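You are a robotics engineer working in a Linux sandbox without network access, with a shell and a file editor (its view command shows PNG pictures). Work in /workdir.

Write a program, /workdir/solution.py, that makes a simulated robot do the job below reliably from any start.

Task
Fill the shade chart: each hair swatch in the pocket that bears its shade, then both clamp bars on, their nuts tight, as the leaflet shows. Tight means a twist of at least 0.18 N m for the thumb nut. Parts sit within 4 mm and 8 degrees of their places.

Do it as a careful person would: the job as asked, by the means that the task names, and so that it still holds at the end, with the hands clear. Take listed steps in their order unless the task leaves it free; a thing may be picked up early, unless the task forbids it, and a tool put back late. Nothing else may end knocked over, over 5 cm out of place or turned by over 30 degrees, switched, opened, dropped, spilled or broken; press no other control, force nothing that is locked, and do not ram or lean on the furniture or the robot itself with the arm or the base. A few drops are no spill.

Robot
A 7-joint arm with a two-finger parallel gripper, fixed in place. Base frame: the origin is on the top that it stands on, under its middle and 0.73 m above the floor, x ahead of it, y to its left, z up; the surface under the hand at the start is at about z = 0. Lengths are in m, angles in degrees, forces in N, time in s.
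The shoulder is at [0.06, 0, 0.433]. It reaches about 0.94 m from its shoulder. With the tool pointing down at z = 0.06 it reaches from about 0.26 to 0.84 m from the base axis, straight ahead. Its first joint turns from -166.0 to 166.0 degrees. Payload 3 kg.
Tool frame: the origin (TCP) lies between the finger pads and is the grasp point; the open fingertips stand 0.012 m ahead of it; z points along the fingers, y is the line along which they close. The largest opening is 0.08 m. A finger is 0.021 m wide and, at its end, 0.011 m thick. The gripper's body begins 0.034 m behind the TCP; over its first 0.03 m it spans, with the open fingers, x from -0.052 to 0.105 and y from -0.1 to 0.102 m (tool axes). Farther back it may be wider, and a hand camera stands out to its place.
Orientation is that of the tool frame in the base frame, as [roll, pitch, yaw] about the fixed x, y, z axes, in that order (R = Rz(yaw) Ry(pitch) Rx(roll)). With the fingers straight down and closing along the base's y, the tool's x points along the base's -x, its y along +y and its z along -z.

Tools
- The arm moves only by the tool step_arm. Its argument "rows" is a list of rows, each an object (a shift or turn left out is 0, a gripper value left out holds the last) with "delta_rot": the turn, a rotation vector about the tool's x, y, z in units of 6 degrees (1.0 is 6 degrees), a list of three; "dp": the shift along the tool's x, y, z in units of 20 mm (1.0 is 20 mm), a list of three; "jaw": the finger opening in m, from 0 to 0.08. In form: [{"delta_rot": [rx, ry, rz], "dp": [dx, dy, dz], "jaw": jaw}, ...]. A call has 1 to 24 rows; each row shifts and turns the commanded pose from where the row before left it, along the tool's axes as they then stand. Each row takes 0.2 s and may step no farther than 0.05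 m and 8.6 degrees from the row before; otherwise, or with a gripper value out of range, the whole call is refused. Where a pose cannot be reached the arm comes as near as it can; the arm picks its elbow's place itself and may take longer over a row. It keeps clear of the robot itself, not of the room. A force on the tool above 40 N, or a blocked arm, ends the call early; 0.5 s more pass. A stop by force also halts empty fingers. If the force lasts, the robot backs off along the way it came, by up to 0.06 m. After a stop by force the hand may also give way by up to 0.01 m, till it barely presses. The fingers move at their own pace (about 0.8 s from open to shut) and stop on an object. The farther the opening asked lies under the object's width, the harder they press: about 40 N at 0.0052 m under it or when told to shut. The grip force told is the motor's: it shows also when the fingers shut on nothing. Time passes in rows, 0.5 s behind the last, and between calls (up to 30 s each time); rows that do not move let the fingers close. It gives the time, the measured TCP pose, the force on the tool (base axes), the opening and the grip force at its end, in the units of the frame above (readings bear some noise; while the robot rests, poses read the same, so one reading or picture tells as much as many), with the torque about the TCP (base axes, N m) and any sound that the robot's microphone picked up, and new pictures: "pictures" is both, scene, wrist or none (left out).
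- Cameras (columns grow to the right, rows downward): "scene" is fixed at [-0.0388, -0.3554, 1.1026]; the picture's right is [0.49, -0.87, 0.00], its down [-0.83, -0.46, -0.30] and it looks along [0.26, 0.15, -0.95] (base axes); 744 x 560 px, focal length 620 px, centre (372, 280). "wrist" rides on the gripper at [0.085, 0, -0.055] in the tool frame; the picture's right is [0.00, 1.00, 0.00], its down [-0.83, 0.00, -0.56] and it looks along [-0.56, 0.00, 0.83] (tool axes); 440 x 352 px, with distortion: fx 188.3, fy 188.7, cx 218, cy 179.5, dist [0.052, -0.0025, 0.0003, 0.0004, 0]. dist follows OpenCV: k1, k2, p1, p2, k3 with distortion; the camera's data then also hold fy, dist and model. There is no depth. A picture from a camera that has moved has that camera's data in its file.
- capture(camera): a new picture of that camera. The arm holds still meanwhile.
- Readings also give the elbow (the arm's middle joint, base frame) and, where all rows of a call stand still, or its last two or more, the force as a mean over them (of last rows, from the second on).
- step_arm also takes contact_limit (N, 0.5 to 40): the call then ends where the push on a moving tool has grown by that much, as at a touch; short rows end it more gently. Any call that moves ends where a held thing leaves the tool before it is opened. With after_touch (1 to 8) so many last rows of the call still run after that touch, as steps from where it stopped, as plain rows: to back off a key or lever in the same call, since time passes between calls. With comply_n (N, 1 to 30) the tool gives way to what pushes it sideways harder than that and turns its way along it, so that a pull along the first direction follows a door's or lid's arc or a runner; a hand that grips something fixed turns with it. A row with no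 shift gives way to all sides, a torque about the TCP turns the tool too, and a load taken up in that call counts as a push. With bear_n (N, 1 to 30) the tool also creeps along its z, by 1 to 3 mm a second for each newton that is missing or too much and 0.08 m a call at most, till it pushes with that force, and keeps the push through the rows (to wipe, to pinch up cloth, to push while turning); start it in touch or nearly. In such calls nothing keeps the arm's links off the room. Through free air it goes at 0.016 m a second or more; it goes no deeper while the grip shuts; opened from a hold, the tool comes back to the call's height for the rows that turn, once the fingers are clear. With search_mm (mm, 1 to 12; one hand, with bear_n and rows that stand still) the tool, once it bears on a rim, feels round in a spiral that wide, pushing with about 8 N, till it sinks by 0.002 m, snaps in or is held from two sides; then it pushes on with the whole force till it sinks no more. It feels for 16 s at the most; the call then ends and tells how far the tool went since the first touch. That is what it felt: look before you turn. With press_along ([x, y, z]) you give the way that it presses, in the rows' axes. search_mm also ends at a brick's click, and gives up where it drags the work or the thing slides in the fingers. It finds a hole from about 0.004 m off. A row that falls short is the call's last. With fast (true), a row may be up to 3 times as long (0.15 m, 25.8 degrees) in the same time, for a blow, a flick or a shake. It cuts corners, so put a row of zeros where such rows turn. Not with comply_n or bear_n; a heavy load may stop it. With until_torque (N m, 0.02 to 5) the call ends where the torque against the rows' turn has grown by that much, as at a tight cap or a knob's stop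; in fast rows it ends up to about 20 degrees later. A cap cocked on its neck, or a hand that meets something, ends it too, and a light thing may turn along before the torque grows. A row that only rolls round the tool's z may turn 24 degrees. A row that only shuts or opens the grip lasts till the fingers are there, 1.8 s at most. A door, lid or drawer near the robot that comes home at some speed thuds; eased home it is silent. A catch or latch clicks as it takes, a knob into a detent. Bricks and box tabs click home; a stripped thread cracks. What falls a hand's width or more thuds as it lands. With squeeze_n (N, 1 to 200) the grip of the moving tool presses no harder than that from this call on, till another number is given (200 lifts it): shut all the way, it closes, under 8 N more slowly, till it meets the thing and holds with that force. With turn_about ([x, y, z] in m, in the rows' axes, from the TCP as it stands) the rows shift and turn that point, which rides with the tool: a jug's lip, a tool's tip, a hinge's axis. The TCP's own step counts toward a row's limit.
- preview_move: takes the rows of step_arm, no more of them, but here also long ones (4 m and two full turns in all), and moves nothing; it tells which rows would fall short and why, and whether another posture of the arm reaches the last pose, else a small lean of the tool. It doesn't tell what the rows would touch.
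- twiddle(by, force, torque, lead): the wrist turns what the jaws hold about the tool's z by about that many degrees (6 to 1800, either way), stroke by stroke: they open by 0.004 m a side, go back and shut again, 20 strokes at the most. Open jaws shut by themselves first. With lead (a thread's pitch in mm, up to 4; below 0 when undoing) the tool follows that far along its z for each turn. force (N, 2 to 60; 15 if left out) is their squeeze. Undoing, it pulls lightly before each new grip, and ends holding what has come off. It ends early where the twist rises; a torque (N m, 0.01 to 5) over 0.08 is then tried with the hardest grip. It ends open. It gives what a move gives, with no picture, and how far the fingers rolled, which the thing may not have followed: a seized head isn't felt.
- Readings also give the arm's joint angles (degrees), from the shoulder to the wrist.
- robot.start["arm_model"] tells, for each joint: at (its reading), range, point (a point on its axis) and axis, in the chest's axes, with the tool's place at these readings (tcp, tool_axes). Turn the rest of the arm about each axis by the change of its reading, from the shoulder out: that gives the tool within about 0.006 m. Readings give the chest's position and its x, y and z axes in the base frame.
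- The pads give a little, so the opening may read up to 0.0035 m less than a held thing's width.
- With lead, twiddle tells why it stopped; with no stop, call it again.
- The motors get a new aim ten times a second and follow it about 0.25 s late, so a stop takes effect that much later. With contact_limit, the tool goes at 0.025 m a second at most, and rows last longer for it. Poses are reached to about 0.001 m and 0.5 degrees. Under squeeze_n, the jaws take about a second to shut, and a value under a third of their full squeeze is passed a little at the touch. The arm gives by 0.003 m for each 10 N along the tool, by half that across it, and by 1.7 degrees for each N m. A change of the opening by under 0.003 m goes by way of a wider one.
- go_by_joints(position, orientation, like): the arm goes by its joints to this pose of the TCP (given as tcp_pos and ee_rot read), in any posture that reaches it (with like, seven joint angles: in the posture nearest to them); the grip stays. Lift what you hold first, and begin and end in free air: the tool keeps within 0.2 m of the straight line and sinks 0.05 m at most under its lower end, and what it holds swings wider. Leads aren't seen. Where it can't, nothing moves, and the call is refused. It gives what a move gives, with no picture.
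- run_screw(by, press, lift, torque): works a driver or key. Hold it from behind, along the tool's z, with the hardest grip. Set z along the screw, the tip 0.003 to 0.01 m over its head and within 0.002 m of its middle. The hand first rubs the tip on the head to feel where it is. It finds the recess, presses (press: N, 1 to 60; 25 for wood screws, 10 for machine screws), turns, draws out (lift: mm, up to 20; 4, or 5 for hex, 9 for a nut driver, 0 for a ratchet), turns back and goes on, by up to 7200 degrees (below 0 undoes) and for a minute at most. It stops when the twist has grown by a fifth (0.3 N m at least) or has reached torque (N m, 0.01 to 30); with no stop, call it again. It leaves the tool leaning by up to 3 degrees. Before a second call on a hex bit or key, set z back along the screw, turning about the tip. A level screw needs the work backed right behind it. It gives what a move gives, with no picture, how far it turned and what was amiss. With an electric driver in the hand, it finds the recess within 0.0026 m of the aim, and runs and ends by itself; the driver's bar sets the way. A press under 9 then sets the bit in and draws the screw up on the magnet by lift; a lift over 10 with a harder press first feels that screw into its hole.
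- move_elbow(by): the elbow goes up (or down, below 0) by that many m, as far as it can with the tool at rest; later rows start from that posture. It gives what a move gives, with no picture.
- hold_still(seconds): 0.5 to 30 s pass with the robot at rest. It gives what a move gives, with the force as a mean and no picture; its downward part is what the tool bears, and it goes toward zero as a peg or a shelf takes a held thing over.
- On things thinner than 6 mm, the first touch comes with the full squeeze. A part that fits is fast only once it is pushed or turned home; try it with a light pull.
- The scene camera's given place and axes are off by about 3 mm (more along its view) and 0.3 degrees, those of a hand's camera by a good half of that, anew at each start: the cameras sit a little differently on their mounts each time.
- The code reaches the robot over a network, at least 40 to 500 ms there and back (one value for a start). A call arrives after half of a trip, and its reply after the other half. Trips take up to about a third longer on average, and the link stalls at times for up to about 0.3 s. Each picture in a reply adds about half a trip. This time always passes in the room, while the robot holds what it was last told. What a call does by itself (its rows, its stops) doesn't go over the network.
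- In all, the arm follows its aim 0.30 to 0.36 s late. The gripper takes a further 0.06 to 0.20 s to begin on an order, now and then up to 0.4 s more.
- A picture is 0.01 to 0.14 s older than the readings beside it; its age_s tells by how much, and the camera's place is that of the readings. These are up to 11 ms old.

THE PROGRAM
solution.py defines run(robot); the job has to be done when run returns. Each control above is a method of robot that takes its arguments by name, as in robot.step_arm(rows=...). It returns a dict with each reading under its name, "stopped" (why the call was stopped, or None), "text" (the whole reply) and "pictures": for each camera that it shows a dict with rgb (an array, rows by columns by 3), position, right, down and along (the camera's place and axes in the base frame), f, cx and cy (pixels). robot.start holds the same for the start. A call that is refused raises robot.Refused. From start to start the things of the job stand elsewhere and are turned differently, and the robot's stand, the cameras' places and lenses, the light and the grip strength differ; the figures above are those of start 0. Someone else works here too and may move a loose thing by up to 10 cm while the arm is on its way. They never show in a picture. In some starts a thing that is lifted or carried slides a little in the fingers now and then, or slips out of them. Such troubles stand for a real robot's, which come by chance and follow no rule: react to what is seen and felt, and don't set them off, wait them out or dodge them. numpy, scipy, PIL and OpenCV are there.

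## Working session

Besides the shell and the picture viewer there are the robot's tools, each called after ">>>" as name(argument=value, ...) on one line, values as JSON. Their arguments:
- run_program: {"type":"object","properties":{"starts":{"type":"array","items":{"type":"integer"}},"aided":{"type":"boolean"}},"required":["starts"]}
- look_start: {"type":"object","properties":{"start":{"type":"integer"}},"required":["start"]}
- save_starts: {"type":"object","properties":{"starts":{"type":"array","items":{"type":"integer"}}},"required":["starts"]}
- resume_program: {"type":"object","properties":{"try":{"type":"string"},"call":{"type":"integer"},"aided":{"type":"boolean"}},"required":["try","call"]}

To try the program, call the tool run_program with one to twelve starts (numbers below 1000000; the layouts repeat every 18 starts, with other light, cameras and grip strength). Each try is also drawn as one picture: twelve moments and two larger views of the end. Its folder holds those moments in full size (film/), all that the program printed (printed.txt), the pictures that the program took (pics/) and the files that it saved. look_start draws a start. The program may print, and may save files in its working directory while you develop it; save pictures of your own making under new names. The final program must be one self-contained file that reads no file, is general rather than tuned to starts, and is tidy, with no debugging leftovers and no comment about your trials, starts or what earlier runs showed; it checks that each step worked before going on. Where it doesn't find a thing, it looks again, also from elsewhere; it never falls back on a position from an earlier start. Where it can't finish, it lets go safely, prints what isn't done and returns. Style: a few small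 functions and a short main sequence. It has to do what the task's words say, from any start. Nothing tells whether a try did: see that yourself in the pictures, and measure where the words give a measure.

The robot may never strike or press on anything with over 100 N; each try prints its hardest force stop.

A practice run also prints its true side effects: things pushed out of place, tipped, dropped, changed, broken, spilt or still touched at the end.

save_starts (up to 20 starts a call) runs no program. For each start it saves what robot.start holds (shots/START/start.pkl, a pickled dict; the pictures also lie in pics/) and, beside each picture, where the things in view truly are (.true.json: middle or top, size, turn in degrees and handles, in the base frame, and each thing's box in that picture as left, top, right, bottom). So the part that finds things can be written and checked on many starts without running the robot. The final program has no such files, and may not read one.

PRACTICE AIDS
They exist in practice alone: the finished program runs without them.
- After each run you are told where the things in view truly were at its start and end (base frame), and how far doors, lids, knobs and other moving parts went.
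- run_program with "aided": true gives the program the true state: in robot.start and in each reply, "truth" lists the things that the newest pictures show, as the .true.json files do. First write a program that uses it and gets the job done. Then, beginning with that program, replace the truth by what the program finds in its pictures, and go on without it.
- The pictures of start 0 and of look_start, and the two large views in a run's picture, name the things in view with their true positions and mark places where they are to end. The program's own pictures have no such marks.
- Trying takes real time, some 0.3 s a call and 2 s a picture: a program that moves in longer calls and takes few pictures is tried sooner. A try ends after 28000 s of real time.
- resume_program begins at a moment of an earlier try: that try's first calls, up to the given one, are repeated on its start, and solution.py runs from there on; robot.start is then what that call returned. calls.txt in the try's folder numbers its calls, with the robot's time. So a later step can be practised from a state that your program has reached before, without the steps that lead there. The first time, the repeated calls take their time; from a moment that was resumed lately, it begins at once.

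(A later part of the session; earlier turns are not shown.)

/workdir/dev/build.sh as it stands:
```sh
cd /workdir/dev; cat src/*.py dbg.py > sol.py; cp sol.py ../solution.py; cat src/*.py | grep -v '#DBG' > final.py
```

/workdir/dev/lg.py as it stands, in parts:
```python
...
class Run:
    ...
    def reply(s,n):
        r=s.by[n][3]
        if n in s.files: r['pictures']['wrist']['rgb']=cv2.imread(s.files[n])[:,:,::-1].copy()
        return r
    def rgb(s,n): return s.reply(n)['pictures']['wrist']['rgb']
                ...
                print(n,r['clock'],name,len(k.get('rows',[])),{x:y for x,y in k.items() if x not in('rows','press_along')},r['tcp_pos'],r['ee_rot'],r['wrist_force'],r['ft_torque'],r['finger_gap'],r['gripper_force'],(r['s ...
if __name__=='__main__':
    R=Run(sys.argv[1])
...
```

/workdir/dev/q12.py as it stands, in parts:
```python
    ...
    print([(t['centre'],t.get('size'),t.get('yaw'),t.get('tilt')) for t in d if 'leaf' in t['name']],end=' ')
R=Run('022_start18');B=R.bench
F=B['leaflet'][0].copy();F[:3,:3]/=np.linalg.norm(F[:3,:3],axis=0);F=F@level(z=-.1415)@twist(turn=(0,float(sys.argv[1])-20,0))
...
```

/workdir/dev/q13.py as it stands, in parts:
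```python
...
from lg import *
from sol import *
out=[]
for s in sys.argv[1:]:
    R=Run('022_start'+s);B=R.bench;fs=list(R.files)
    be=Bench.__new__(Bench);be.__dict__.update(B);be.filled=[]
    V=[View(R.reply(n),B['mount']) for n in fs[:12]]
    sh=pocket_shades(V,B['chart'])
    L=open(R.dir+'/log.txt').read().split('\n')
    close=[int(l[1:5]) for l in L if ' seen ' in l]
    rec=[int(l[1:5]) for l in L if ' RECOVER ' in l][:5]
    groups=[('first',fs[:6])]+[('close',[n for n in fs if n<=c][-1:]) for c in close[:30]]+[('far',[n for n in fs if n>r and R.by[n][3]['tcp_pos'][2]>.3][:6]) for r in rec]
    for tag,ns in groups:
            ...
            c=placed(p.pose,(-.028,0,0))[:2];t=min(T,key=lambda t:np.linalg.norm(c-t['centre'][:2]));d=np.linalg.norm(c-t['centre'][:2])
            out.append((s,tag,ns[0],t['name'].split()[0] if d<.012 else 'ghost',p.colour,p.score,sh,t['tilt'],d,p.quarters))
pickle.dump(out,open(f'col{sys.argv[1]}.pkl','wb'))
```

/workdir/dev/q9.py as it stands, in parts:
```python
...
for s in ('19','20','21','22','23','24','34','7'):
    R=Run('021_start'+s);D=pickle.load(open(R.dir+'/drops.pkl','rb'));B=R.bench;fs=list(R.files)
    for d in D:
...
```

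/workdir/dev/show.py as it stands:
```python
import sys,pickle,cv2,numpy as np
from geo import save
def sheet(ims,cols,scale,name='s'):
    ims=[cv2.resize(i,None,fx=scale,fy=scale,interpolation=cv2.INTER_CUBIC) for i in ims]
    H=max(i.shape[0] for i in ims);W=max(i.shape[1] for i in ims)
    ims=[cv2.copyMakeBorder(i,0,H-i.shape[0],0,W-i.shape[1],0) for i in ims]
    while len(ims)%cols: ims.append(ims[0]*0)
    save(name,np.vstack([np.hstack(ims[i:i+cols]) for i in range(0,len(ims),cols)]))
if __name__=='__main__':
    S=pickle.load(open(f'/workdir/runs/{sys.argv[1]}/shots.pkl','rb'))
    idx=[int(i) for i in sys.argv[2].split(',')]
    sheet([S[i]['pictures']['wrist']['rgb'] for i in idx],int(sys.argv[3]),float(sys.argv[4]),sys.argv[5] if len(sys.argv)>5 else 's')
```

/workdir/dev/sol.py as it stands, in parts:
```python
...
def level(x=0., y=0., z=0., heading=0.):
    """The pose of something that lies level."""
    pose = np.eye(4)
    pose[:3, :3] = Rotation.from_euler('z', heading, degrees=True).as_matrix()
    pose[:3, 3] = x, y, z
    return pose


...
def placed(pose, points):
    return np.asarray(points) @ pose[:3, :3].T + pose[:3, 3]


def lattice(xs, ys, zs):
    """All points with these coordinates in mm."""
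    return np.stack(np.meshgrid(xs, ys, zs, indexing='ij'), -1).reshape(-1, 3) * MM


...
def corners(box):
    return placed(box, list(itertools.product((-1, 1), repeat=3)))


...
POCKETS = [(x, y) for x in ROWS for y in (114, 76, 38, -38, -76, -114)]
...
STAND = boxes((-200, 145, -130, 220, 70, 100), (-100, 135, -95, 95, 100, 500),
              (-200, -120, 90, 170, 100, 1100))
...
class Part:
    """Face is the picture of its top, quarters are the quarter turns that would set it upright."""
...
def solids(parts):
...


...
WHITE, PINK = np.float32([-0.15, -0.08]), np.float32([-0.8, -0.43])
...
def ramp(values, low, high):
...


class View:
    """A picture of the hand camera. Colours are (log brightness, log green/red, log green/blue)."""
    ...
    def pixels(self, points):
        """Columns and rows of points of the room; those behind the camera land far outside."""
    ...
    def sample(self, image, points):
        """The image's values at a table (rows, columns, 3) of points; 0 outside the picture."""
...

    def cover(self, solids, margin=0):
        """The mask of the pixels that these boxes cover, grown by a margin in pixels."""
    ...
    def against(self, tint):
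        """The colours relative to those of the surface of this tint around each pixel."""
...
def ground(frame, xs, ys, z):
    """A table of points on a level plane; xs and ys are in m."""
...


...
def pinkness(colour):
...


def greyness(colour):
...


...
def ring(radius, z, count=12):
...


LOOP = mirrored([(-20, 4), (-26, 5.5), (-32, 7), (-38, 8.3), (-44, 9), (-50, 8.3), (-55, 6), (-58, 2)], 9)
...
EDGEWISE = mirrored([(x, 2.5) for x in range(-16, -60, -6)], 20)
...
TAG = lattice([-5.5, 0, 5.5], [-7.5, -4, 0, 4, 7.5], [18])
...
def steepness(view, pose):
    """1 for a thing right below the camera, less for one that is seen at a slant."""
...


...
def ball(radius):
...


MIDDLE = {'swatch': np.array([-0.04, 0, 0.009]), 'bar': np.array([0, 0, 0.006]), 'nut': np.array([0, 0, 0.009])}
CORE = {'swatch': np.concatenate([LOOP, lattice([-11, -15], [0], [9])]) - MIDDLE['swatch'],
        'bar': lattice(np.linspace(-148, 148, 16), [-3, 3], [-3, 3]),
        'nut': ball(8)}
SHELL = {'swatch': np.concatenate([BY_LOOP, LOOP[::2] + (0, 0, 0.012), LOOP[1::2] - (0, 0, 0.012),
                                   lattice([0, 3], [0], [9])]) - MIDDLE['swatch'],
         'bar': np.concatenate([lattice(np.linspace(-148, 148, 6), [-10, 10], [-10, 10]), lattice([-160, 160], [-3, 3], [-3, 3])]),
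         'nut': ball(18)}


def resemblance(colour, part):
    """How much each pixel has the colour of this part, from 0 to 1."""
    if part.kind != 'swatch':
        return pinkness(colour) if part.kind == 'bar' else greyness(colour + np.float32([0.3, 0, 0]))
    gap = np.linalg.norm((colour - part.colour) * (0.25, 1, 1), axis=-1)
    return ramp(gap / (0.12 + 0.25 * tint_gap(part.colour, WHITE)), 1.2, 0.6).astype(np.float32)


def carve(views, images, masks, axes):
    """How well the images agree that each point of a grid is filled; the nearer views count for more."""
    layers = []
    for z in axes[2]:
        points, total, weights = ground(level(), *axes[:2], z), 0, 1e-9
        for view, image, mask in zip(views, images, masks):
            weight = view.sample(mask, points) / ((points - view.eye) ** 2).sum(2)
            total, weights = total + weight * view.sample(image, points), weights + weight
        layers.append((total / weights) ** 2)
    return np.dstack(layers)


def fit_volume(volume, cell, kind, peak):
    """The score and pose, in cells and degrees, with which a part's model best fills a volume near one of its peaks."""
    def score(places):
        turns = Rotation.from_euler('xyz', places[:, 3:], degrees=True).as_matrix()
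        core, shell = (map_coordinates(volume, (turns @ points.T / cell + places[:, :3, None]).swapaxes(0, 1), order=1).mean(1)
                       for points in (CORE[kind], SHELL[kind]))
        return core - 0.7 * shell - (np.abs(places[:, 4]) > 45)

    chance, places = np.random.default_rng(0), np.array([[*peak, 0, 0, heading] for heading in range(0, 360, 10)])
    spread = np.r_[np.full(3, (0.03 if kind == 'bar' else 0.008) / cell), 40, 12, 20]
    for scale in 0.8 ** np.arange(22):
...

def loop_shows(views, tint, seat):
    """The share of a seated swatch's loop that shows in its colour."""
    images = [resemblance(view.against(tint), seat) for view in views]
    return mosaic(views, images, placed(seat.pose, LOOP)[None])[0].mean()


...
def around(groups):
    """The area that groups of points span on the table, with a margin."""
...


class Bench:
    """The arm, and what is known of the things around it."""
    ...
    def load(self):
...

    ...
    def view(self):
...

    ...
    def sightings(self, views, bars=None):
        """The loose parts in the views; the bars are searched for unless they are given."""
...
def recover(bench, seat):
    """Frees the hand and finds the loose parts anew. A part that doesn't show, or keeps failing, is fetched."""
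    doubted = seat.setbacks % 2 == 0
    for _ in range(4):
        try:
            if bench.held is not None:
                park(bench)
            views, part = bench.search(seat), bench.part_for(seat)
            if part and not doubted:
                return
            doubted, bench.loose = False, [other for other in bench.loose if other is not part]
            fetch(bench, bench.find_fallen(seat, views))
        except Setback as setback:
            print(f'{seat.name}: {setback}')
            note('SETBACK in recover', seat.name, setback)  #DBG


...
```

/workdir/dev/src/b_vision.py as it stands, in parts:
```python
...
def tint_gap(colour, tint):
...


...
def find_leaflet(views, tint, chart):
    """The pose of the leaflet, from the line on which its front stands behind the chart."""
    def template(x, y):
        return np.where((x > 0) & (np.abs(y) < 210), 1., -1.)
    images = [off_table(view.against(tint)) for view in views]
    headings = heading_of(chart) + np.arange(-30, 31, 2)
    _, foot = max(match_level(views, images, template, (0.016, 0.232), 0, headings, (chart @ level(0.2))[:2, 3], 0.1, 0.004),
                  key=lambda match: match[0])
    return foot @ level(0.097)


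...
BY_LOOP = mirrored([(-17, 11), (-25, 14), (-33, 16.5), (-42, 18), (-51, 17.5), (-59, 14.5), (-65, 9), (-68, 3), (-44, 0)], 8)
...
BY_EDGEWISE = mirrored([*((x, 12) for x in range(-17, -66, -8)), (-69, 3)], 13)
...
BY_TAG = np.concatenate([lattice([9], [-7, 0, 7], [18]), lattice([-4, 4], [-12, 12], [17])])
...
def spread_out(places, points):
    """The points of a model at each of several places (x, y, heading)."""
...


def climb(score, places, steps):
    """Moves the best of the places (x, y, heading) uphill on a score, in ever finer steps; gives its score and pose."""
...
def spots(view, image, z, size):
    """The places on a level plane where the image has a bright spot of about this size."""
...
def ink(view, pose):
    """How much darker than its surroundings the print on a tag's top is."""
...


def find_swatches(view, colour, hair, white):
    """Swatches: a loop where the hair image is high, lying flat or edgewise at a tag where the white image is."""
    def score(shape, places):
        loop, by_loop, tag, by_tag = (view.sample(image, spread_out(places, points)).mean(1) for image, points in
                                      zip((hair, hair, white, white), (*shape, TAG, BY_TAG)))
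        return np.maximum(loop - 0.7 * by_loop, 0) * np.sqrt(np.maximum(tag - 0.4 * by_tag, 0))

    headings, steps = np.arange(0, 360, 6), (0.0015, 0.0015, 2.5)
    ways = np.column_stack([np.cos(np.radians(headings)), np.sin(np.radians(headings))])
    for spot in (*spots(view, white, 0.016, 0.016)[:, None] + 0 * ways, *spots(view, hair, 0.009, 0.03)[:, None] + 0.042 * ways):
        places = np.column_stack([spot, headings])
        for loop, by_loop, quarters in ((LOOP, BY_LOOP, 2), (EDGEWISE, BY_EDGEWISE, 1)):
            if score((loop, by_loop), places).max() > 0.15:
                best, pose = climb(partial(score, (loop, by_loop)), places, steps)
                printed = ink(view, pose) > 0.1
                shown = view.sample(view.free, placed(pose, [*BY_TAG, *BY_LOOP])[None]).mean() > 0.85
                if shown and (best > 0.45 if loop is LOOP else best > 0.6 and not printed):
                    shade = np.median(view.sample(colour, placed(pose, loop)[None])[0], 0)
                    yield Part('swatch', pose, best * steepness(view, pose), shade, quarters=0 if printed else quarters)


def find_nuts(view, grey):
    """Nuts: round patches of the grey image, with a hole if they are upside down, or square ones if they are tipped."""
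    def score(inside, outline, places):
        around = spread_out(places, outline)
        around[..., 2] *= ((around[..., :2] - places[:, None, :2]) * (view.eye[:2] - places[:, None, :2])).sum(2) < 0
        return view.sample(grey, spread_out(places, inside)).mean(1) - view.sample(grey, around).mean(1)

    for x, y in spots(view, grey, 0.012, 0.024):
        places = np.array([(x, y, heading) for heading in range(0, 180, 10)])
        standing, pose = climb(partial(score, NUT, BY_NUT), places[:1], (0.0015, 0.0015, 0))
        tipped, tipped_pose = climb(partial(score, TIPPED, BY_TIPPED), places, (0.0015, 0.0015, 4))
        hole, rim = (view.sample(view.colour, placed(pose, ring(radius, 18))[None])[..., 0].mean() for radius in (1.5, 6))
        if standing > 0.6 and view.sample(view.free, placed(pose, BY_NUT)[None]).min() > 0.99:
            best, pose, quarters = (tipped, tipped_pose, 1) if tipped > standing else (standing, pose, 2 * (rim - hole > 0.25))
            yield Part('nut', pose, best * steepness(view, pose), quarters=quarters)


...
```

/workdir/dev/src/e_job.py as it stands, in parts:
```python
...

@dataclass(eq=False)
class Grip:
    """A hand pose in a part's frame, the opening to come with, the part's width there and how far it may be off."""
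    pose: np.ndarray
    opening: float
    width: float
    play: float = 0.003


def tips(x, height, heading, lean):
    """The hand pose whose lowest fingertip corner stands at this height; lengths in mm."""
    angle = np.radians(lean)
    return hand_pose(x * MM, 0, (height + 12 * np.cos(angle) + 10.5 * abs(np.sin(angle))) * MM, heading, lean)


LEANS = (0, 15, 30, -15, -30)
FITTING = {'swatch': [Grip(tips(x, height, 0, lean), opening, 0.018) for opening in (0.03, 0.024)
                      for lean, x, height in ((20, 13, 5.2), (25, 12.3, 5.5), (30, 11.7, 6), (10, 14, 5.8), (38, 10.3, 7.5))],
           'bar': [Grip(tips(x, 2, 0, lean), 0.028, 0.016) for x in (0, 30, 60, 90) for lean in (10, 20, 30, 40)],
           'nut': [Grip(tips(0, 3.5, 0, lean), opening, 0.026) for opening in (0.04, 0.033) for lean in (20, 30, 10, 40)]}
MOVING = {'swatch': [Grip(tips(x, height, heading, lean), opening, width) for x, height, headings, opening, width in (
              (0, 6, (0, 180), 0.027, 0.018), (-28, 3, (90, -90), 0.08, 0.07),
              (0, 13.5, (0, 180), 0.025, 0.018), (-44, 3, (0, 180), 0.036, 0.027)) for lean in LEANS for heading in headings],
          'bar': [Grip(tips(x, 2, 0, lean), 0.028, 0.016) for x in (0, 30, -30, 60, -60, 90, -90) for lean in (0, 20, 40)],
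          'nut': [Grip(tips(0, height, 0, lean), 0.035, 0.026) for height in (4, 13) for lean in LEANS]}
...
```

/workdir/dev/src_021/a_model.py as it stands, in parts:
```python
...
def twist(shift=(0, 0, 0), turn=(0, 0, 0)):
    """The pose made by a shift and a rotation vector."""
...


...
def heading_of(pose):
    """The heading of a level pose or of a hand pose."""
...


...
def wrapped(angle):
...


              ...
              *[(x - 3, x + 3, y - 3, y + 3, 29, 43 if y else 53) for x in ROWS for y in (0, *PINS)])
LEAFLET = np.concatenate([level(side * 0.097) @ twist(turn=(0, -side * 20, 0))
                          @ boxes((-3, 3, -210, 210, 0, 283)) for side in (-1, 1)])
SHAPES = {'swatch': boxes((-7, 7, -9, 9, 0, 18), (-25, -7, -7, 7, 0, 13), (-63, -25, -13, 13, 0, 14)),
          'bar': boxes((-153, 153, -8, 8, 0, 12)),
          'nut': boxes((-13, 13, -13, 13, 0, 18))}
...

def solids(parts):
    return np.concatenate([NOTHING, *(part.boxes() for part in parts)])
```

```bash
cd /workdir/dev; python - <<'EOF'
s=open('q13.py').read()
s=s.replace("from sol import *\n","""from sol import *
import sol
_f=sol.find_swatches
def f(view,colour,hair,white):
    for p in _f(view,colour,hair,white):
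        loop=EDGEWISE if p.quarters==1 else LOOP
        P=(loop[:,None]+lattice([-2,0,2],[-1,0,1],[0])).reshape(-1,3)
        p.face=(view.sample(colour,placed(p.pose,P)[None])[0],view.sample(colour,placed(p.pose,lattice(np.linspace(-5,5,7),np.linspace(-7,7,9),[18]))[None])[0],view.sample(hair,placed(p.pose,P)[None])[0],np.linalg.norm(view.eye-p.pose[:3,3]))
        yield p
sol.find_swatches=f
""").replace("t['tilt'],d,p.quarters))","t['tilt'],d,p.quarters,p.face))")
open('q13.py','w').write(s)
EOF
(python q13.py 18 28 19 20 21 > a.txt 2>&1 &); python q13.py 22 23 24 34 7; sleep 20; cat a.txt; cat > q14.py <<'EOF'
import pickle,numpy as np
np.set_printoptions(suppress=True,precision=2,linewidth=200)
D=pickle.load(open('/workdir/dev/col18.pkl','rb'))+pickle.load(open('/workdir/dev/col22.pkl','rb'))
O='black brown gold cream grey orange red pink purple blue teal green'.split()
D=[d for d in D if d[3]!='ghost']
k=np.array([O.index(d[3]) for d in D]);S=np.array([d[6] for d in D]);close=np.array([d[1]=='close' for d in D]);N=np.arange(len(D))
own=S[N,k]
def med(d): return np.median(d[10][0],0)
def q25(d):
    L=d[10][0];return np.r_[np.percentile(L[:,0],25),np.median(L[:,1:],0)]
def strong(d):
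    L=d[10][0];w=np.linalg.norm(L*[.4,1,1],axis=1);return np.median(L[w>=np.median(w)],0)
def tag(g): return lambda d:g(d)-[np.percentile(d[10][1][:,0],80),0,0]
for name,g in (('med',med),('q25',q25),('strong',strong),('medtag',tag(med)),('q25tag',tag(q25)),('strongtag',tag(strong))):
    C=np.array([g(d) for d in D])
    F=np.array([np.polyfit(own[:,c],C[:,c],1) for c in range(3)])
    print('==',name,F.ravel(),[(O[j],C[k==j,0].mean().round(2).item(),C[k==j,0].std().round(2).item()) for j in (0,1,3,4)])
    for W,lo in (([.4,1,1],1),([.4,1,1],.75)):
        E=(S*F[:,0]+F[:,1])*W;X=(C*W)[:,None]
        t=((E*X).sum(2)/(E*E).sum(2)).clip(lo,1/lo)
        G=np.linalg.norm(X-t[...,None]*E,axis=2);g_=G[N,k].copy();G[N,k]=9;o=G.min(1);r=g_/o;w=np.argsort(-r)[:6]
        print(lo,'wrong',(r>1).sum(),(r>.7).sum(),'gap',np.percentile(g_,[50,95,99]),' '.join(f"{D[i][0]}/{D[i][2]}{D[i][1][0]}:{O[k[i]]}>{O[G[i].argmin()]}:{r[i]:.1f}" for i in w))
EOF
python q14.py
```

```text
== med [ 0.67  0.11  0.93 -0.12  0.93 -0.06] [('black', -0.6600000262260437, 0.20000000298023224), ('brown', -0.6399999856948853, 0.1899999976158142), ('cream', 0.1899999976158142, 0.14000000059604645), ('grey', -0.15000000596046448, 0.07999999821186066)]
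1 wrong 14 26 gap [0.09 0.22 0.27] 22/72f:red>brown:7.7 22/98f:red>brown:6.7 19/29c:black>grey:5.8 28/35c:black>grey:5.2 28/29c:black>grey:5.2 21/527c:pink>grey:3.9
0.75 wrong 12 15 gap [0.05 0.12 0.18] 22/72f:red>brown:4.8 28/35c:black>grey:4.4 22/98f:red>brown:4.3 28/29c:black>grey:4.3 19/29c:black>grey:4.2 21/527c:pink>grey:3.1
== q25 [ 0.7   0.02  0.93 -0.12  0.93 -0.06] [('black', -0.800000011920929, 0.17000000178813934), ('brown', -0.800000011920929, 0.17000000178813934), ('cream', 0.07999999821186066, 0.14000000059604645), ('grey', -0.25999999046325684, 0.07999999821186066)]
1 wrong 11 25 gap [0.09 0.21 0.3 ] 22/72f:red>brown:7.2 22/98f:red>brown:6.9 21/527c:pink>black:5.2 19/29c:black>grey:3.2 28/35c:black>grey:2.4 28/29c:black>grey:2.4
0.75 wrong 8 11 gap [0.05 0.12 0.17] 22/72f:red>brown:4.5 22/98f:red>brown:4.4 21/527c:pink>black:4.1 19/29c:black>grey:2.3 28/35c:black>grey:2.0 28/29c:black>grey:2.0
== strong [ 0.79  0.12  1.02 -0.13  1.03 -0.05] [('black', -0.800000011920929, 0.17000000178813934), ('brown', -0.800000011920929, 0.17000000178813934), ('cream', 0.23000000417232513, 0.1899999976158142), ('grey', -0.1899999976158142, 0.15000000596046448)]
1 wrong 13 22 gap [0.09 0.22 0.35] 21/464c:cream>gold:3.2 21/475c:cream>gold:2.7 19/29c:black>grey:2.4 28/29c:black>grey:2.1 28/35c:black>grey:1.9 21/363f:cream>gold:1.7
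0.75 wrong 7 11 gap [0.06 0.13 0.21] 21/464c:cream>gold:2.7 21/363f:cream>gold:2.6 21/475c:cream>gold:2.3 28/29c:black>grey:2.0 19/29c:black>grey:1.9 28/35c:black>grey:1.6
== medtag [ 0.78 -0.42  0.93 -0.12  0.93 -0.06] [('black', -1.47, 0.14), ('brown', -1.38, 0.12), ('cream', -0.45, 0.09), ('grey', -0.73, 0.11)]
1 wrong 4 9 gap [0.08 0.21 0.28] 22/72f:red>brown:5.3 22/98f:red>brown:5.0 21/527c:pink>brown:3.4 28/29c:black>grey:1.2 28/35c:black>grey:0.9 18/27c:black>grey:0.9
0.75 wrong 4 6 gap [0.05 0.12 0.18] 22/72f:red>brown:3.9 21/527c:pink>black:3.7 22/98f:red>brown:3.2 28/29c:black>grey:1.1 22/72f:brown>black:0.8 28/35c:black>grey:0.7
== q25tag [ 0.81 -0.52  0.93 -0.12  0.93 -0.06] [('black', -1.61, 0.11), ('brown', -1.54, 0.14), ('cream', -0.55, 0.1), ('grey', -0.84, 0.13)]
1 wrong 3 8 gap [0.08 0.22 0.29] 21/527c:pink>black:6.6 22/98f:red>brown:5.3 22/72f:red>brown:4.9 24/28c:orange>brown:0.9 7/639f:red>orange:0.8 19/60c:brown>black:0.8
0.75 wrong 4 5 gap [0.05 0.12 0.2 ] 21/527c:pink>black:5.6 22/72f:red>brown:3.8 22/98f:red>brown:3.4 24/28c:orange>brown:1.6 22/72f:brown>black:0.8 22/98f:brown>black:0.6
== strongtag [ 0.9  -0.41  1.02 -0.13  1.03 -0.05] [('black', -1.61, 0.11), ('brown', -1.54, 0.14), ('cream', -0.4, 0.14), ('grey', -0.77, 0.11)]
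1 wrong 5 10 gap [0.08 0.24 0.35] 21/464c:cream>gold:5.4 21/475c:cream>gold:4.0 21/363f:cream>gold:1.7 22/98f:red>brown:1.4 22/72f:red>brown:1.3 21/527c:pink>brown:0.9
0.75 wrong 4 4 gap [0.05 0.12 0.21] 21/464c:cream>gold:4.5 21/475c:cream>gold:3.7 21/363f:cream>gold:2.8 21/527c:pink>red:1.0 22/98f:red>brown:0.7 22/72f:brown>black:0.6
```

```bash
cd /workdir/dev; cat > q15.py <<'EOF'
from lg import *
from sol import *
ims=[]
for s,n0,nn,name in (('22',72,6,'red'),('21',527,1,'pink'),('21',464,1,'cream'),('21',29,1,'ghost'),('21',40,1,'ghost'),('24',28,1,'orange'),('21',103,6,'ghost'),('22',98,6,'red')):
    R=Run('022_start'+s);B=R.bench
    be=Bench.__new__(Bench);be.__dict__.update(B);be.filled=[]
    ns=[n for n in R.files if n>=n0][:nn];V=[View(R.reply(n),B['mount']) for n in ns]
    T=[t for n in ns for t in R.by[n][3]['truth']]
    bars=[Part('bar',level(*t['centre'][:2],0,t['yaw'])) for t in R.by[ns[0]][3]['truth'] if 'bar' in t['name']] if nn==1 else None
    for p in be.sightings(V,bars):
        if p.kind!='swatch': continue
        c=placed(p.pose,(-.028,0,0))[:2];t=min((t for t in T if 'swatch' in t['name']),key=lambda t:np.linalg.norm(c-t['centre'][:2]));d=np.linalg.norm(c-t['centre'][:2])
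        if (t['name'].split()[0] if d<.012 else 'ghost')!=name: continue
        k=max(range(len(V)),key=lambda k:steepness(V[k],p.pose)*(V[k].sample(V[k].free,p.pose[None,None,:3,3])[0,0]>0));v=V[k]
        print(s,n0,name,round(p.score,2),p.colour,p.quarters,t['centre'],t['tilt'],round(d,3))
        im=cv2.resize(R.rgb(ns[k]),None,fx=4,fy=4,interpolation=cv2.INTER_CUBIC)
        for P,col in ((LOOP,(255,255,0)),(TAG,(0,255,255))):
            for u in v.pixels(placed(p.pose,P)): cv2.circle(im,tuple((4*u+1.5).round().astype(int).tolist()),2,col,-1)
        u=(4*v.pixels(placed(p.pose,(-.025,0,.01)))).astype(int);h=180 if nn>1 else 300
        im=cv2.copyMakeBorder(im,h,h,h,h,0)[u[1]:u[1]+2*h,u[0]:u[0]+2*h];ims.append(cv2.resize(im,(360,360)))
sheet(ims,4,1,'s1')
EOF
python q15.py
```

```text
22 72 red 0.6 [-0.55 -0.32 -0.03] 0 [0.235, -0.508, 0.009] 0 0.005
21 527 pink 0.6 [-0.41 -0.2  -0.1 ] 0 [0.215, 0.2, 0.009] 0 0.006
21 464 cream 0.82 [ 0.05 -0.24  0.19] 0 [0.088, -0.27, 0.009] 0 0.001
21 29 ghost 0.5 [-0.47 -0.88  0.46] 1 [0.47, 0.225, 0.009] 0 0.013
21 40 ghost 0.52 [-0.68  0.3  -0.89] 1 [0.431, 0.333, 0.009] 0 0.012
24 28 orange 0.45 [-0.48 -0.69  0.17] 0 [0.397, 0.269, 0.009] 0 0.004
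21 103 ghost 0.43 [ 0.09 -0.19 -0.03] 1 [0.47, 0.225, 0.009] 0 0.199
22 98 red 0.62 [-0.57 -0.41 -0.03] 2 [0.235, -0.508, 0.009] 0 0.005
```

View /workdir/dev/s1.png

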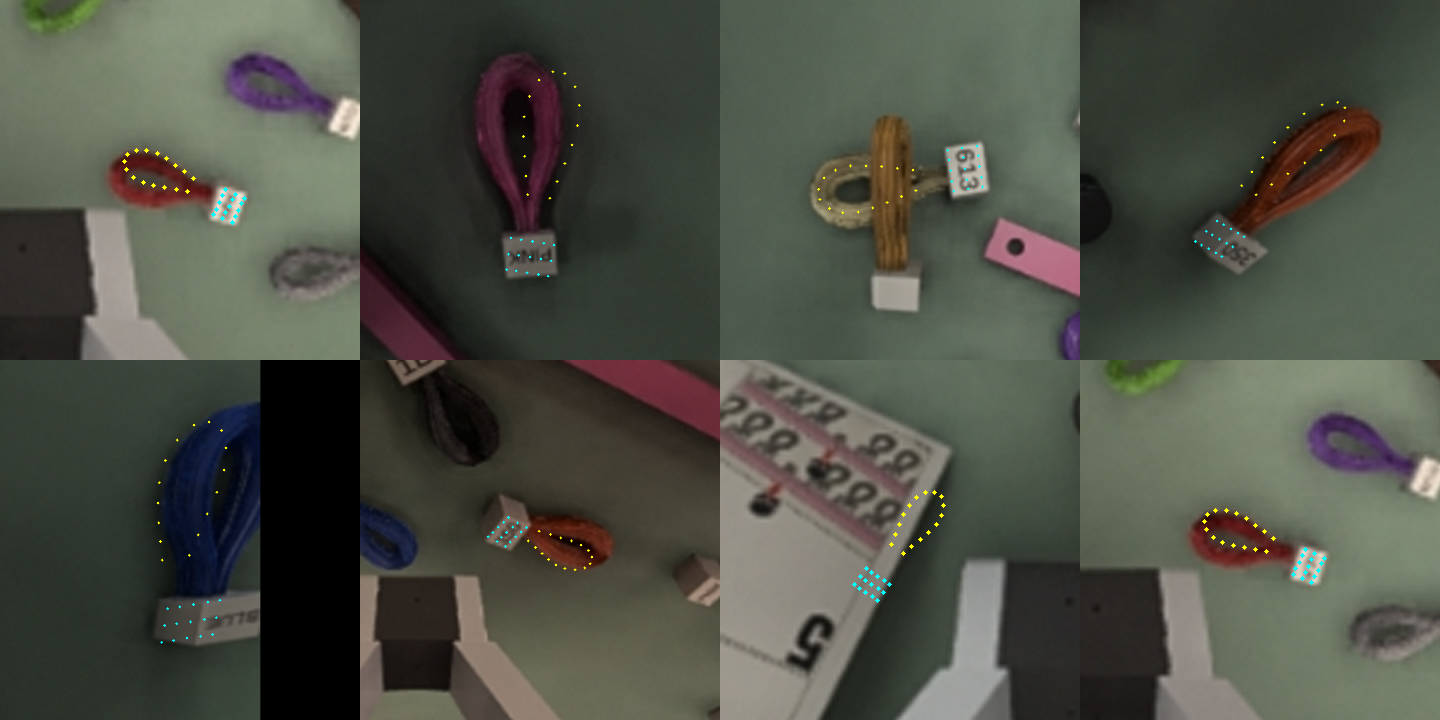

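```bash
cd /workdir/dev; cat > ed.py <<'EOF'
def sub(f, a, b, n=1):
    f='/workdir/dev/src/'+f
    s = open(f).read()
    assert s.count(a) >= 1, (f, a)
    assert n == 0 or s.count(a) == n, (f, a, s.count(a))
    open(f, 'w').write(s.replace(a, b))
def cut(f, a, b, new):
    f='/workdir/dev/src/'+f
    s = open(f).read()
    i = s.index(a); j = len(s) if b is None else s.index(b, i)
    open(f, 'w').write(s[:i] + new + s[j:])
A,B,C,D,E='a_model.py b_vision.py c_motion.py d_bench.py e_job.py'.split()
EOF
python - <<'EOF'
from ed import *
cut(A,"LEAFLET =","SHAPES =",'''LEAFLET = np.concatenate([twist(turn=(0, lean, 0)) @ boxes((-3, 3, -212, 212, 0, length))
                          for lean, length in ((20, 283), (30, 310), (90, 195))])
''')
cut(A,"@dataclass(eq=False)\nclass Part","def solids",'''@dataclass(eq=False)
class Part:
    """Colour is taken against the table and shade against white. Face is the picture of the part's top,
    quarters are the quarter turns that would set it upright."""
    kind: str
    pose: np.ndarray
    score: float = 0.
    colour: np.ndarray = None
    shade: np.ndarray = None
    face: np.ndarray = None
    quarters: int = 0

    def boxes(self):
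        return self.pose @ SHAPES[self.kind]


@dataclass(eq=False)
class Seat(Part):
    """The place on the chart for a part of this kind and shade."""
    name: str = ''
    setbacks: int = 0


''')
sub(B,"    return foot @ level(0.097)\n","    return foot\n")
cut(B,"def find_swatches","def find_nuts",'''def loop_colours(view, colour, pose, loop):
    """A loop's colour against the table, and against the white of its tag."""
    hair = view.sample(colour, placed(pose, loop[:, None] + lattice([-2, 0, 2], [-1, 0, 1], [0]))).reshape(-1, 3)
    white = np.percentile(view.sample(colour, placed(pose, TAG)[None])[..., 0], 80)
    middling = np.median(hair, 0)
    return middling, np.array([np.percentile(hair[:, 0], 25) - white, *middling[1:]])


def find_swatches(view, colour, hair, white):
    """Swatches: a loop where the hair image is high, lying flat or edgewise at a tag where the white image is."""
    def score(hair, shape, places):
        loop, by_loop, tag, by_tag = (view.sample(image, spread_out(places, points)).mean(1) for image, points in
                                      zip((hair, hair, white, white), (*shape, TAG, BY_TAG)))
        return np.maximum(loop - 0.7 * by_loop, 0) * np.sqrt(np.maximum(tag - 0.4 * by_tag, 0))

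    headings, steps, strength = np.arange(0, 360, 6), (0.0015, 0.0015, 2.5), tint_gap(colour, 0)
    ways = np.column_stack([np.cos(np.radians(headings)), np.sin(np.radians(headings))])
    for spot in (*spots(view, white, 0.016, 0.016)[:, None] + 0 * ways, *spots(view, hair, 0.009, 0.03)[:, None] + 0.042 * ways):
        places = np.column_stack([spot, headings])
        for loop, by_loop, quarters in ((LOOP, BY_LOOP, 2), (EDGEWISE, BY_EDGEWISE, 1)):
            scores = score(hair, (loop, by_loop), places)
            if scores.max() < 0.15:
                continue
            vivid = np.percentile(view.sample(strength, spread_out(places[[scores.argmax()]], loop)), 80)
            without_glow = hair * (strength > 0.4 * vivid - 0.05)
            best, pose = climb(partial(score, without_glow, (loop, by_loop)), places, steps)
            printed = ink(view, pose) > 0.1
            shown = view.sample(view.free, placed(pose, [*BY_TAG, *BY_LOOP])[None]).mean() > 0.85
            if shown and (best > 0.45 if loop is LOOP else best > 0.6 and not printed):
                yield Part('swatch', pose, best * steepness(view, pose), *loop_colours(view, colour, pose, loop),
                           quarters=0 if printed else quarters)


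''')
s=open('q13.py').read()
i,j=s.index("import sol\n"),s.index("out=[]")
s=s[:i]+s[j:]
s=s.replace("p.quarters,p.face))","p.quarters,p.shade,wrapped(heading_of(p.pose)-t['yaw']-90)))").replace("be.filled=[]","be.filled=[];be.leaflet=newleaf(B)")
open('q13.py','w').write(s)
open('lg.py','a').write('''
def newleaf(B):
    import sol
    F=B['leaflet'][0].copy();F[:3,:3]/=np.linalg.norm(F[:3,:3],axis=0)
    return F@sol.level(z=-.1415)@sol.twist(turn=(0,-20,0))@sol.LEAFLET
''')
s=open('lg.py').read();i=s.index("if __name__");j=s.index("\ndef newleaf");open('lg.py','w').write(s[:i]+s[j:]+s[i:j])
EOF
sh build.sh; cp col18.pkl colold18.pkl; cp col22.pkl colold22.pkl; (python q13.py 18 28 19 20 21 > a.txt 2>&1 &); python q13.py 22 23 24 34 7; sleep 20; cat a.txt; cat > q14.py <<'EOF'
import pickle,numpy as np
np.set_printoptions(suppress=True,precision=2,linewidth=200)
O='black brown gold cream grey orange red pink purple blue teal green'.split()
for f in ('colold','col'):
    D=pickle.load(open(f+'18.pkl','rb'))+pickle.load(open(f+'22.pkl','rb'))
    print(f,len(D),[(d[0],d[1],d[2],round(float(d[5]),2)) for d in D if d[3]=='ghost'],'first',sum(d[1]=='first' for d in D))
    for tag in ('close','far'): print(tag,np.percentile([d[8]*1e3 for d in D if d[1]==tag and d[3]!='ghost' and d[5]>.6 and d[7]<3],[50,90,99,100]),np.percentile([d[5] for d in D if d[1]==tag],[5,50]))
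D=[d for d in D if d[3]!='ghost']
print('heading',np.percentile([abs(d[11]) for d in D if d[1]=='close' and d[5]>.6 and d[7]<3],[50,90,99,100]))
k=np.array([O.index(d[3]) for d in D]);S=np.array([d[6] for d in D]);close=np.array([d[1]=='close' for d in D]);N=np.arange(len(D))
own=S[N,k];C=np.array([d[10] for d in D])
F=np.array([np.polyfit(own[:,c],C[:,c],1) for c in range(3)]);print(F.ravel())
F=np.array([[.8,-.5],[1,-.12],[1,-.07]])
for W,lo in (([.4,1,1],1),([.3,1,1],1),([.4,1,1],.75),([.3,1,1],.75)):
    E=(S*F[:,0]+F[:,1])*W;X=(C*W)[:,None]
    t=((E*X)[...,1:].sum(2)/(E*E)[...,1:].sum(2)).clip(lo,1/lo)
    E[...,1:]*=t[...,None]
    G=np.linalg.norm(X-E,axis=2);g_=G[N,k].copy();G[N,k]=9;o=G.min(1);r=g_/o;w=np.argsort(-r)[:6]
    print(W,lo,'wrong',(r>1).sum(),(r>.7).sum(),'gap',np.percentile(g_,[50,95,99,100]),' '.join(f"{D[i][0]}/{D[i][2]}{D[i][1][0]}:{O[k[i]]}>{O[G[i].argmin()]}:{r[i]:.1f}" for i in w))
EOF
python q14.py
```

```text
colold 815 [('21', 'close', 29, 0.5), ('21', 'close', 40, 0.52), ('21', 'far', 103, 0.43)] first 120
close [1.2  2.21 3.6  6.24] [0.48 0.85]
far [0.8  1.57 7.74 8.58] [0.6  0.75]
col 823 [('21', 'close', 40, 0.52)] first 120
close [1.26 2.5  3.66 4.29] [0.55 0.89]
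far [0.8  1.38 1.93 2.4 ] [0.77 0.92]
heading [ 1.5   3.38  6.08 14.25]
[ 0.82 -0.49  0.95 -0.13  0.94 -0.06]
[0.4, 1, 1] 1 wrong 0 8 gap [0.09 0.22 0.28 0.36] 20/551c:brown>black:0.9 20/716c:brown>black:0.9 22/72f:brown>black:0.8 22/50c:brown>black:0.8 7/209f:red>orange:0.7 7/3f:red>orange:0.7
[0.3, 1, 1] 1 wrong 0 8 gap [0.08 0.22 0.27 0.36] 22/72f:brown>black:0.8 20/356f:brown>black:0.7 20/131f:brown>black:0.7 7/209f:red>orange:0.7 20/356f:red>pink:0.7 20/208f:brown>black:0.7
[0.4, 1, 1] 0.75 wrong 0 3 gap [0.05 0.13 0.17 0.34] 20/551c:brown>black:0.9 20/716c:brown>black:0.9 22/50c:brown>black:0.9 22/111c:cream>gold:0.7 23/54c:brown>black:0.7 24/59c:brown>black:0.7
[0.3, 1, 1] 0.75 wrong 0 2 gap [0.04 0.1  0.14 0.26] 20/551c:brown>black:0.7 20/716c:brown>black:0.7 22/50c:brown>black:0.7 23/54c:brown>black:0.5 20/53f:gold>orange:0.5 22/111c:cream>gold:0.5
```

```bash
cd /workdir/dev; python - <<'EOF'
from ed import *
cut(B,"MIDDLE = {","def loop_shows",'''MIDDLE = {'swatch': np.array([-0.04, 0, 0.009]), 'bar': np.array([0, 0, 0.006]), 'nut': np.array([0, 0, 0.009])}
CORE = {'swatch': np.concatenate([LOOP, lattice([-11, -15], [0], [9])]),
        'bar': lattice(np.linspace(-148, 148, 16), [-3, 3], [3, 9]),
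        'nut': ball(8) + MIDDLE['nut']}
SHELL = {'swatch': np.concatenate([BY_LOOP, LOOP[::2] + (0, 0, 0.012), LOOP[1::2] - (0, 0, 0.012), lattice([0, 3], [0], [9])]),
         'bar': np.concatenate([lattice(np.linspace(-148, 148, 6), [-10, 10], [-4, 16]), lattice([-160, 160], [-3, 3], [3, 9])]),
         'nut': ball(18) + MIDDLE['nut']}
BALLS = {'swatch': (np.concatenate([LOOP, lattice([0], [0], [9])]), np.r_[np.full(len(LOOP), 0.005), 0.009]),
         'bar': (lattice(np.linspace(-148, 148, 38), [0], [6]), 0.006),
         'nut': (ring(5, 9, 6), 0.009)}


def resemblance(colour, part):
    """How much each pixel has the colour of this part, from 0 to 1."""
    if part.kind != 'swatch':
        return pinkness(colour) if part.kind == 'bar' else greyness(colour + np.float32([0.3, 0, 0]))
    gap = np.linalg.norm((colour - part.colour) * (0.25, 1, 1), axis=-1)
    return ramp(gap / (0.12 + 0.25 * tint_gap(part.colour, WHITE)), 1.2, 0.6).astype(np.float32)


class Volume:
    """A grid over an area of the table that tells how well the views agree that a colour fills each cell."""

    def __init__(self, area, views, images, masks, supports):
        self.cell = max(np.ptp(area.points, axis=0).max() / 260, 0.002)
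        self.corner = np.array([*area.min_bound, 0.001])
        xs, ys, zs = (np.arange(low, high, self.cell) for low, high in zip(self.corner, (*area.max_bound, 0.07)))
        self.relief = np.zeros((len(xs), len(ys)), np.float32)
        for points in sorted(map(corners, supports), key=lambda points: points[:, 2].max()):
            outline = cv2.convexHull(self.cells(points)[1::-1].T.round().astype(np.int32))
            cv2.fillConvexPoly(self.relief, outline, points[:, 2].max())
        self.values = np.dstack([self.layer(ground(level(), xs, ys, z), views, images, masks) for z in zs])
        self.values *= (zs > self.relief[..., None]) & (area.find_simplex(ground(level(), xs, ys, 0)[..., None, :2]) >= 0)

    @staticmethod
    def layer(points, views, images, masks):
        """The nearer views count for more, and it takes more than one far view to be sure."""
        total, weights = 0, 3
        for view, image, mask in zip(views, images, masks):
            weight = view.sample(mask, points) / ((points - view.eye) ** 2).sum(2)
            total, weights = total + weight * view.sample(image, points), weights + weight
        return (total / weights) ** 2

    def cells(self, points):
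        return np.moveaxis((points - self.corner) / self.cell, -1, 0)

    def peaks(self):
        blurred = gaussian_filter(self.values, 0.007 / self.cell)
        peaks = np.argwhere(blurred == maximum_filter(blurred, 9))
        return self.corner + self.cell * peaks[np.argsort(-blurred[tuple(peaks.T)])[:4]]

    def score(self, kind, places):
        """How well a part fills the colour and rests on what is below, at places (middle, roll, pitch, heading)."""
        turns = Rotation.from_euler('xyz', places[:, 3:], degrees=True).as_matrix().swapaxes(1, 2)
        core, shell, balls = ((points - MIDDLE[kind]) @ turns + places[:, None, :3] for points in (CORE[kind], SHELL[kind], BALLS[kind][0]))
        inside, outside = (map_coordinates(self.values, self.cells(points), order=1).mean(1) for points in (core, shell))
        gap = (balls[..., 2] - BALLS[kind][1] - map_coordinates(self.relief, self.cells(balls)[:2], order=0)).min(1)
        return inside - 0.7 * outside - 15 * np.maximum(np.abs(gap + 0.001) - 0.003, 0) - (np.abs(places[:, 4]) > 45)

    def fit(self, kind, peak):
        """The best score and place for a part near a peak, by random steps that get ever finer."""
        chance, places = np.random.default_rng(0), np.array([[*peak, 0, 0, heading] for heading in range(0, 360, 10)])
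        spread = np.r_[np.full(3, 0.03 if kind == 'bar' else 0.008), 40, 12, 20]
        for scale in 0.8 ** np.arange(22):
            tries = places[chance.integers(len(places), size=1000)] + scale * spread * chance.normal(size=(1000, 6))
            places = np.concatenate([places, tries])
            places = places[np.argsort(-self.score(kind, places))[:30]]
        return self.score(kind, places)[0], places[0]


def find_stray(views, tint, like, supports, hidden, area):
    """The best match over an area for a part like this one, at any height and slant; hidden boxes don't count."""
    volume = Volume(area, views, [resemblance(view.against(tint), like) for view in views],
                    [view.free * (1 - view.cover(hidden, 1)) for view in views], supports)
    score, place = max((volume.fit(like.kind, peak) for peak in volume.peaks()), key=lambda fit: fit[0])
    middle = level(*place[:3], place[5]) @ twist(turn=(0, place[4] * (like.kind != 'nut'), 0))
    return Part(like.kind, middle @ level(*-MIDDLE[like.kind]), score, like.colour, like.shade)


''')
EOF
sh build.sh; cat > q16.py <<'EOF'
"""stray finder benchmark on run 021 (drops.pkl) and 022"""
from lg import *
from sol import *
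import time
ORDER='black brown gold cream grey orange red pink purple blue teal green'.split()
NOM={'bar':np.float32([0,*PINK]),'nut':np.float32([-.8,*WHITE])}
def kind(t): return ([k for k in SHAPES if k in t['name']]+[None])[0]
def report(p,T):
    c,h=np.array(T['centre']),T['yaw']+(90 if p.kind=='swatch' else 0)
    mid=placed(p.pose,(-.028,0,.009) if p.kind=='swatch' else MIDDLE[p.kind])
    e=level(heading=-h)[:3,:3]@(mid-c)*1e3;dh=(wrapped(heading_of(p.pose)-h)+90)%180-90 if p.kind!='nut' else 0
    return f"{p.score:.2f} {e.round().astype(int)} {dh:.0f}",e,dh
def cases(name):
    R=Run(name);B=R.bench;fs=list(R.files);L=open(R.dir+'/log.txt').read().split('\n')
    b=Bench.__new__(Bench);b.__dict__.update(B);b.filled=[];b.leaflet=newleaf(B)
    view=lambda n:View(R.reply(n),B['mount'])
    V=[view(n) for n in fs[:6]];P=b.sightings(V);b.table=around([corners(b.board[0]),*(p.pose[None,:3,3] for p in P)])
    T0=[t for n in fs[:6] for t in R.by[n][3]['truth'] if kind(t)=='swatch']
    hair={min(T0,key=lambda t:np.linalg.norm(placed(p.pose,(-.028,0,0))[:2]-t['centre'][:2]))['name']:p.colour for p in P if p.kind=='swatch'}
    def part(t):
        k=kind(t);sw=k=='swatch'
        return Part(k,level(*t['centre'][:2],t['centre'][2]-(.006 if k=='bar' else .009),t['yaw']+90*sw+180*(t['tilt']>135))@level(.028*sw),colour=hair[t['name']] if sw else NOM[k])
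    def seated(t):
        x,y,z=placed(np.linalg.inv(b.chart),t['centre'])*1e3
        if kind(t)=='swatch': return any(abs(x+28-px)<4 and abs(y-py)<4 for px,py in POCKETS) and abs(z-19)<2 and t['tilt']<10
        return z>33 and abs(y)<4 and abs(abs(x)-52.5)<4
    def truths(ns):
        D={}
        for n in ns:
            for t in R.by[n][3]['truth']:
                if kind(t): D[t['name'],tuple(np.round(t['centre'],2))]=t
        return list(D.values())
    odd=lambda t:not seated(t) and not(t['centre'][2]<.0095 and t['tilt']<3)
    if name.startswith('021'):
        nall=[int(l[1:5]) for l in L if 'ALL' in l][0];last=[n for n in fs if n>nall];TA=truths(last)
        for d in pickle.load(open(R.dir+'/drops.pkl','rb')):
            T=[t for t in TA if t['name']==d['truth']['name'] and np.linalg.norm(np.array(t['centre'])-d['truth']['centre'])<.003]
            if T and odd(T[0]): yield b,T[0],part(T[0]),[part(t) for t in TA if t is not T[0]],[view(n) for n in last],[view(n) for n in [n for n in fs if n>d['n']][:3] if R.by[n][3]['tcp_pos'][2]<.13 and np.linalg.norm(np.array(R.by[n][3]['tcp_pos'][:2])-T[0]['centre'][:2])<.05]
    else:
        done=[];r=0
        for i,l in enumerate(L):
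            if ' RECOVER ' in l or 'in recover' in l: r=int(l[1:5])
            if '] stray' in l and '] stray' not in prev:
                n1=int(l[1:5]);n2=[int(m[1:5]) for m in L[i+1:] if 'stray' in m or 'SETBACK' in m][0]
                far=[n for n in fs if r<n<=n1];far=[n for n in far if R.by[n][3]['tcp_pos'][2]>.29][:6]+[n for n in far if R.by[n][3]['tcp_pos'][2]<.2][-6:]
                TA=truths(far);w=l.split('stray ')[1].split()
                for T in TA:
                    if (T['name'].split()[0]==ORDER[int(w[1])-1] if w[0]=='swatch' else kind(T)==w[1] and odd(T)) and not any(np.linalg.norm(np.array(T['centre'])-c)<.003 for c in done):
                        done.append(T['centre'])
                        yield b,T,part(T),[part(t) for t in TA if t is not T],[view(n) for n in far],[view(n) for n in fs if n1<n<=n2]
            if any(k in l for k in ('] stray','SETBACK','fetch','RECOVER')): prev=l
if __name__=='__main__':
  for name in sys.argv[1:]:
    for b,T,like,others,far,close in cases(name):
        sup=np.concatenate([b.board,solids(others)]);hid=np.concatenate([b.leaflet,STAND,solids(o for o in others if resemblance(o.colour,like)>0)])
        f=find_stray(far,b.tint,like,sup,hid,b.table)
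        ok=np.linalg.norm(report(f,T)[1][:2])<40
        g=find_stray(far+close,b.tint,like,sup,hid,around(corners(x) for x in (f if ok else like).boxes()))
        r,e,dh=report(g,T)
        print(f"{name[2]}/{name[9:]} {T['name'][:6]:6s} z{T['centre'][2]*1e3:.0f} t{T['tilt']} | {f.score:.2f}{'' if ok else ' MISS'} | {len(close)} {r}",'BAD' if np.abs(e).max()>4.5 or abs(dh)>12 else '',flush=True)
EOF
(timeout 570 python q16.py 022_start{18,28,19,20,21,22,23,24,34,7} > a.txt 2>&1 &); timeout 570 python q16.py 021_start{19,20,21,22,23,24,34,7} > b.txt 2>&1; paste a.txt b.txt | column -t -s$'\t'
```

```text
bash: column: command not found
```

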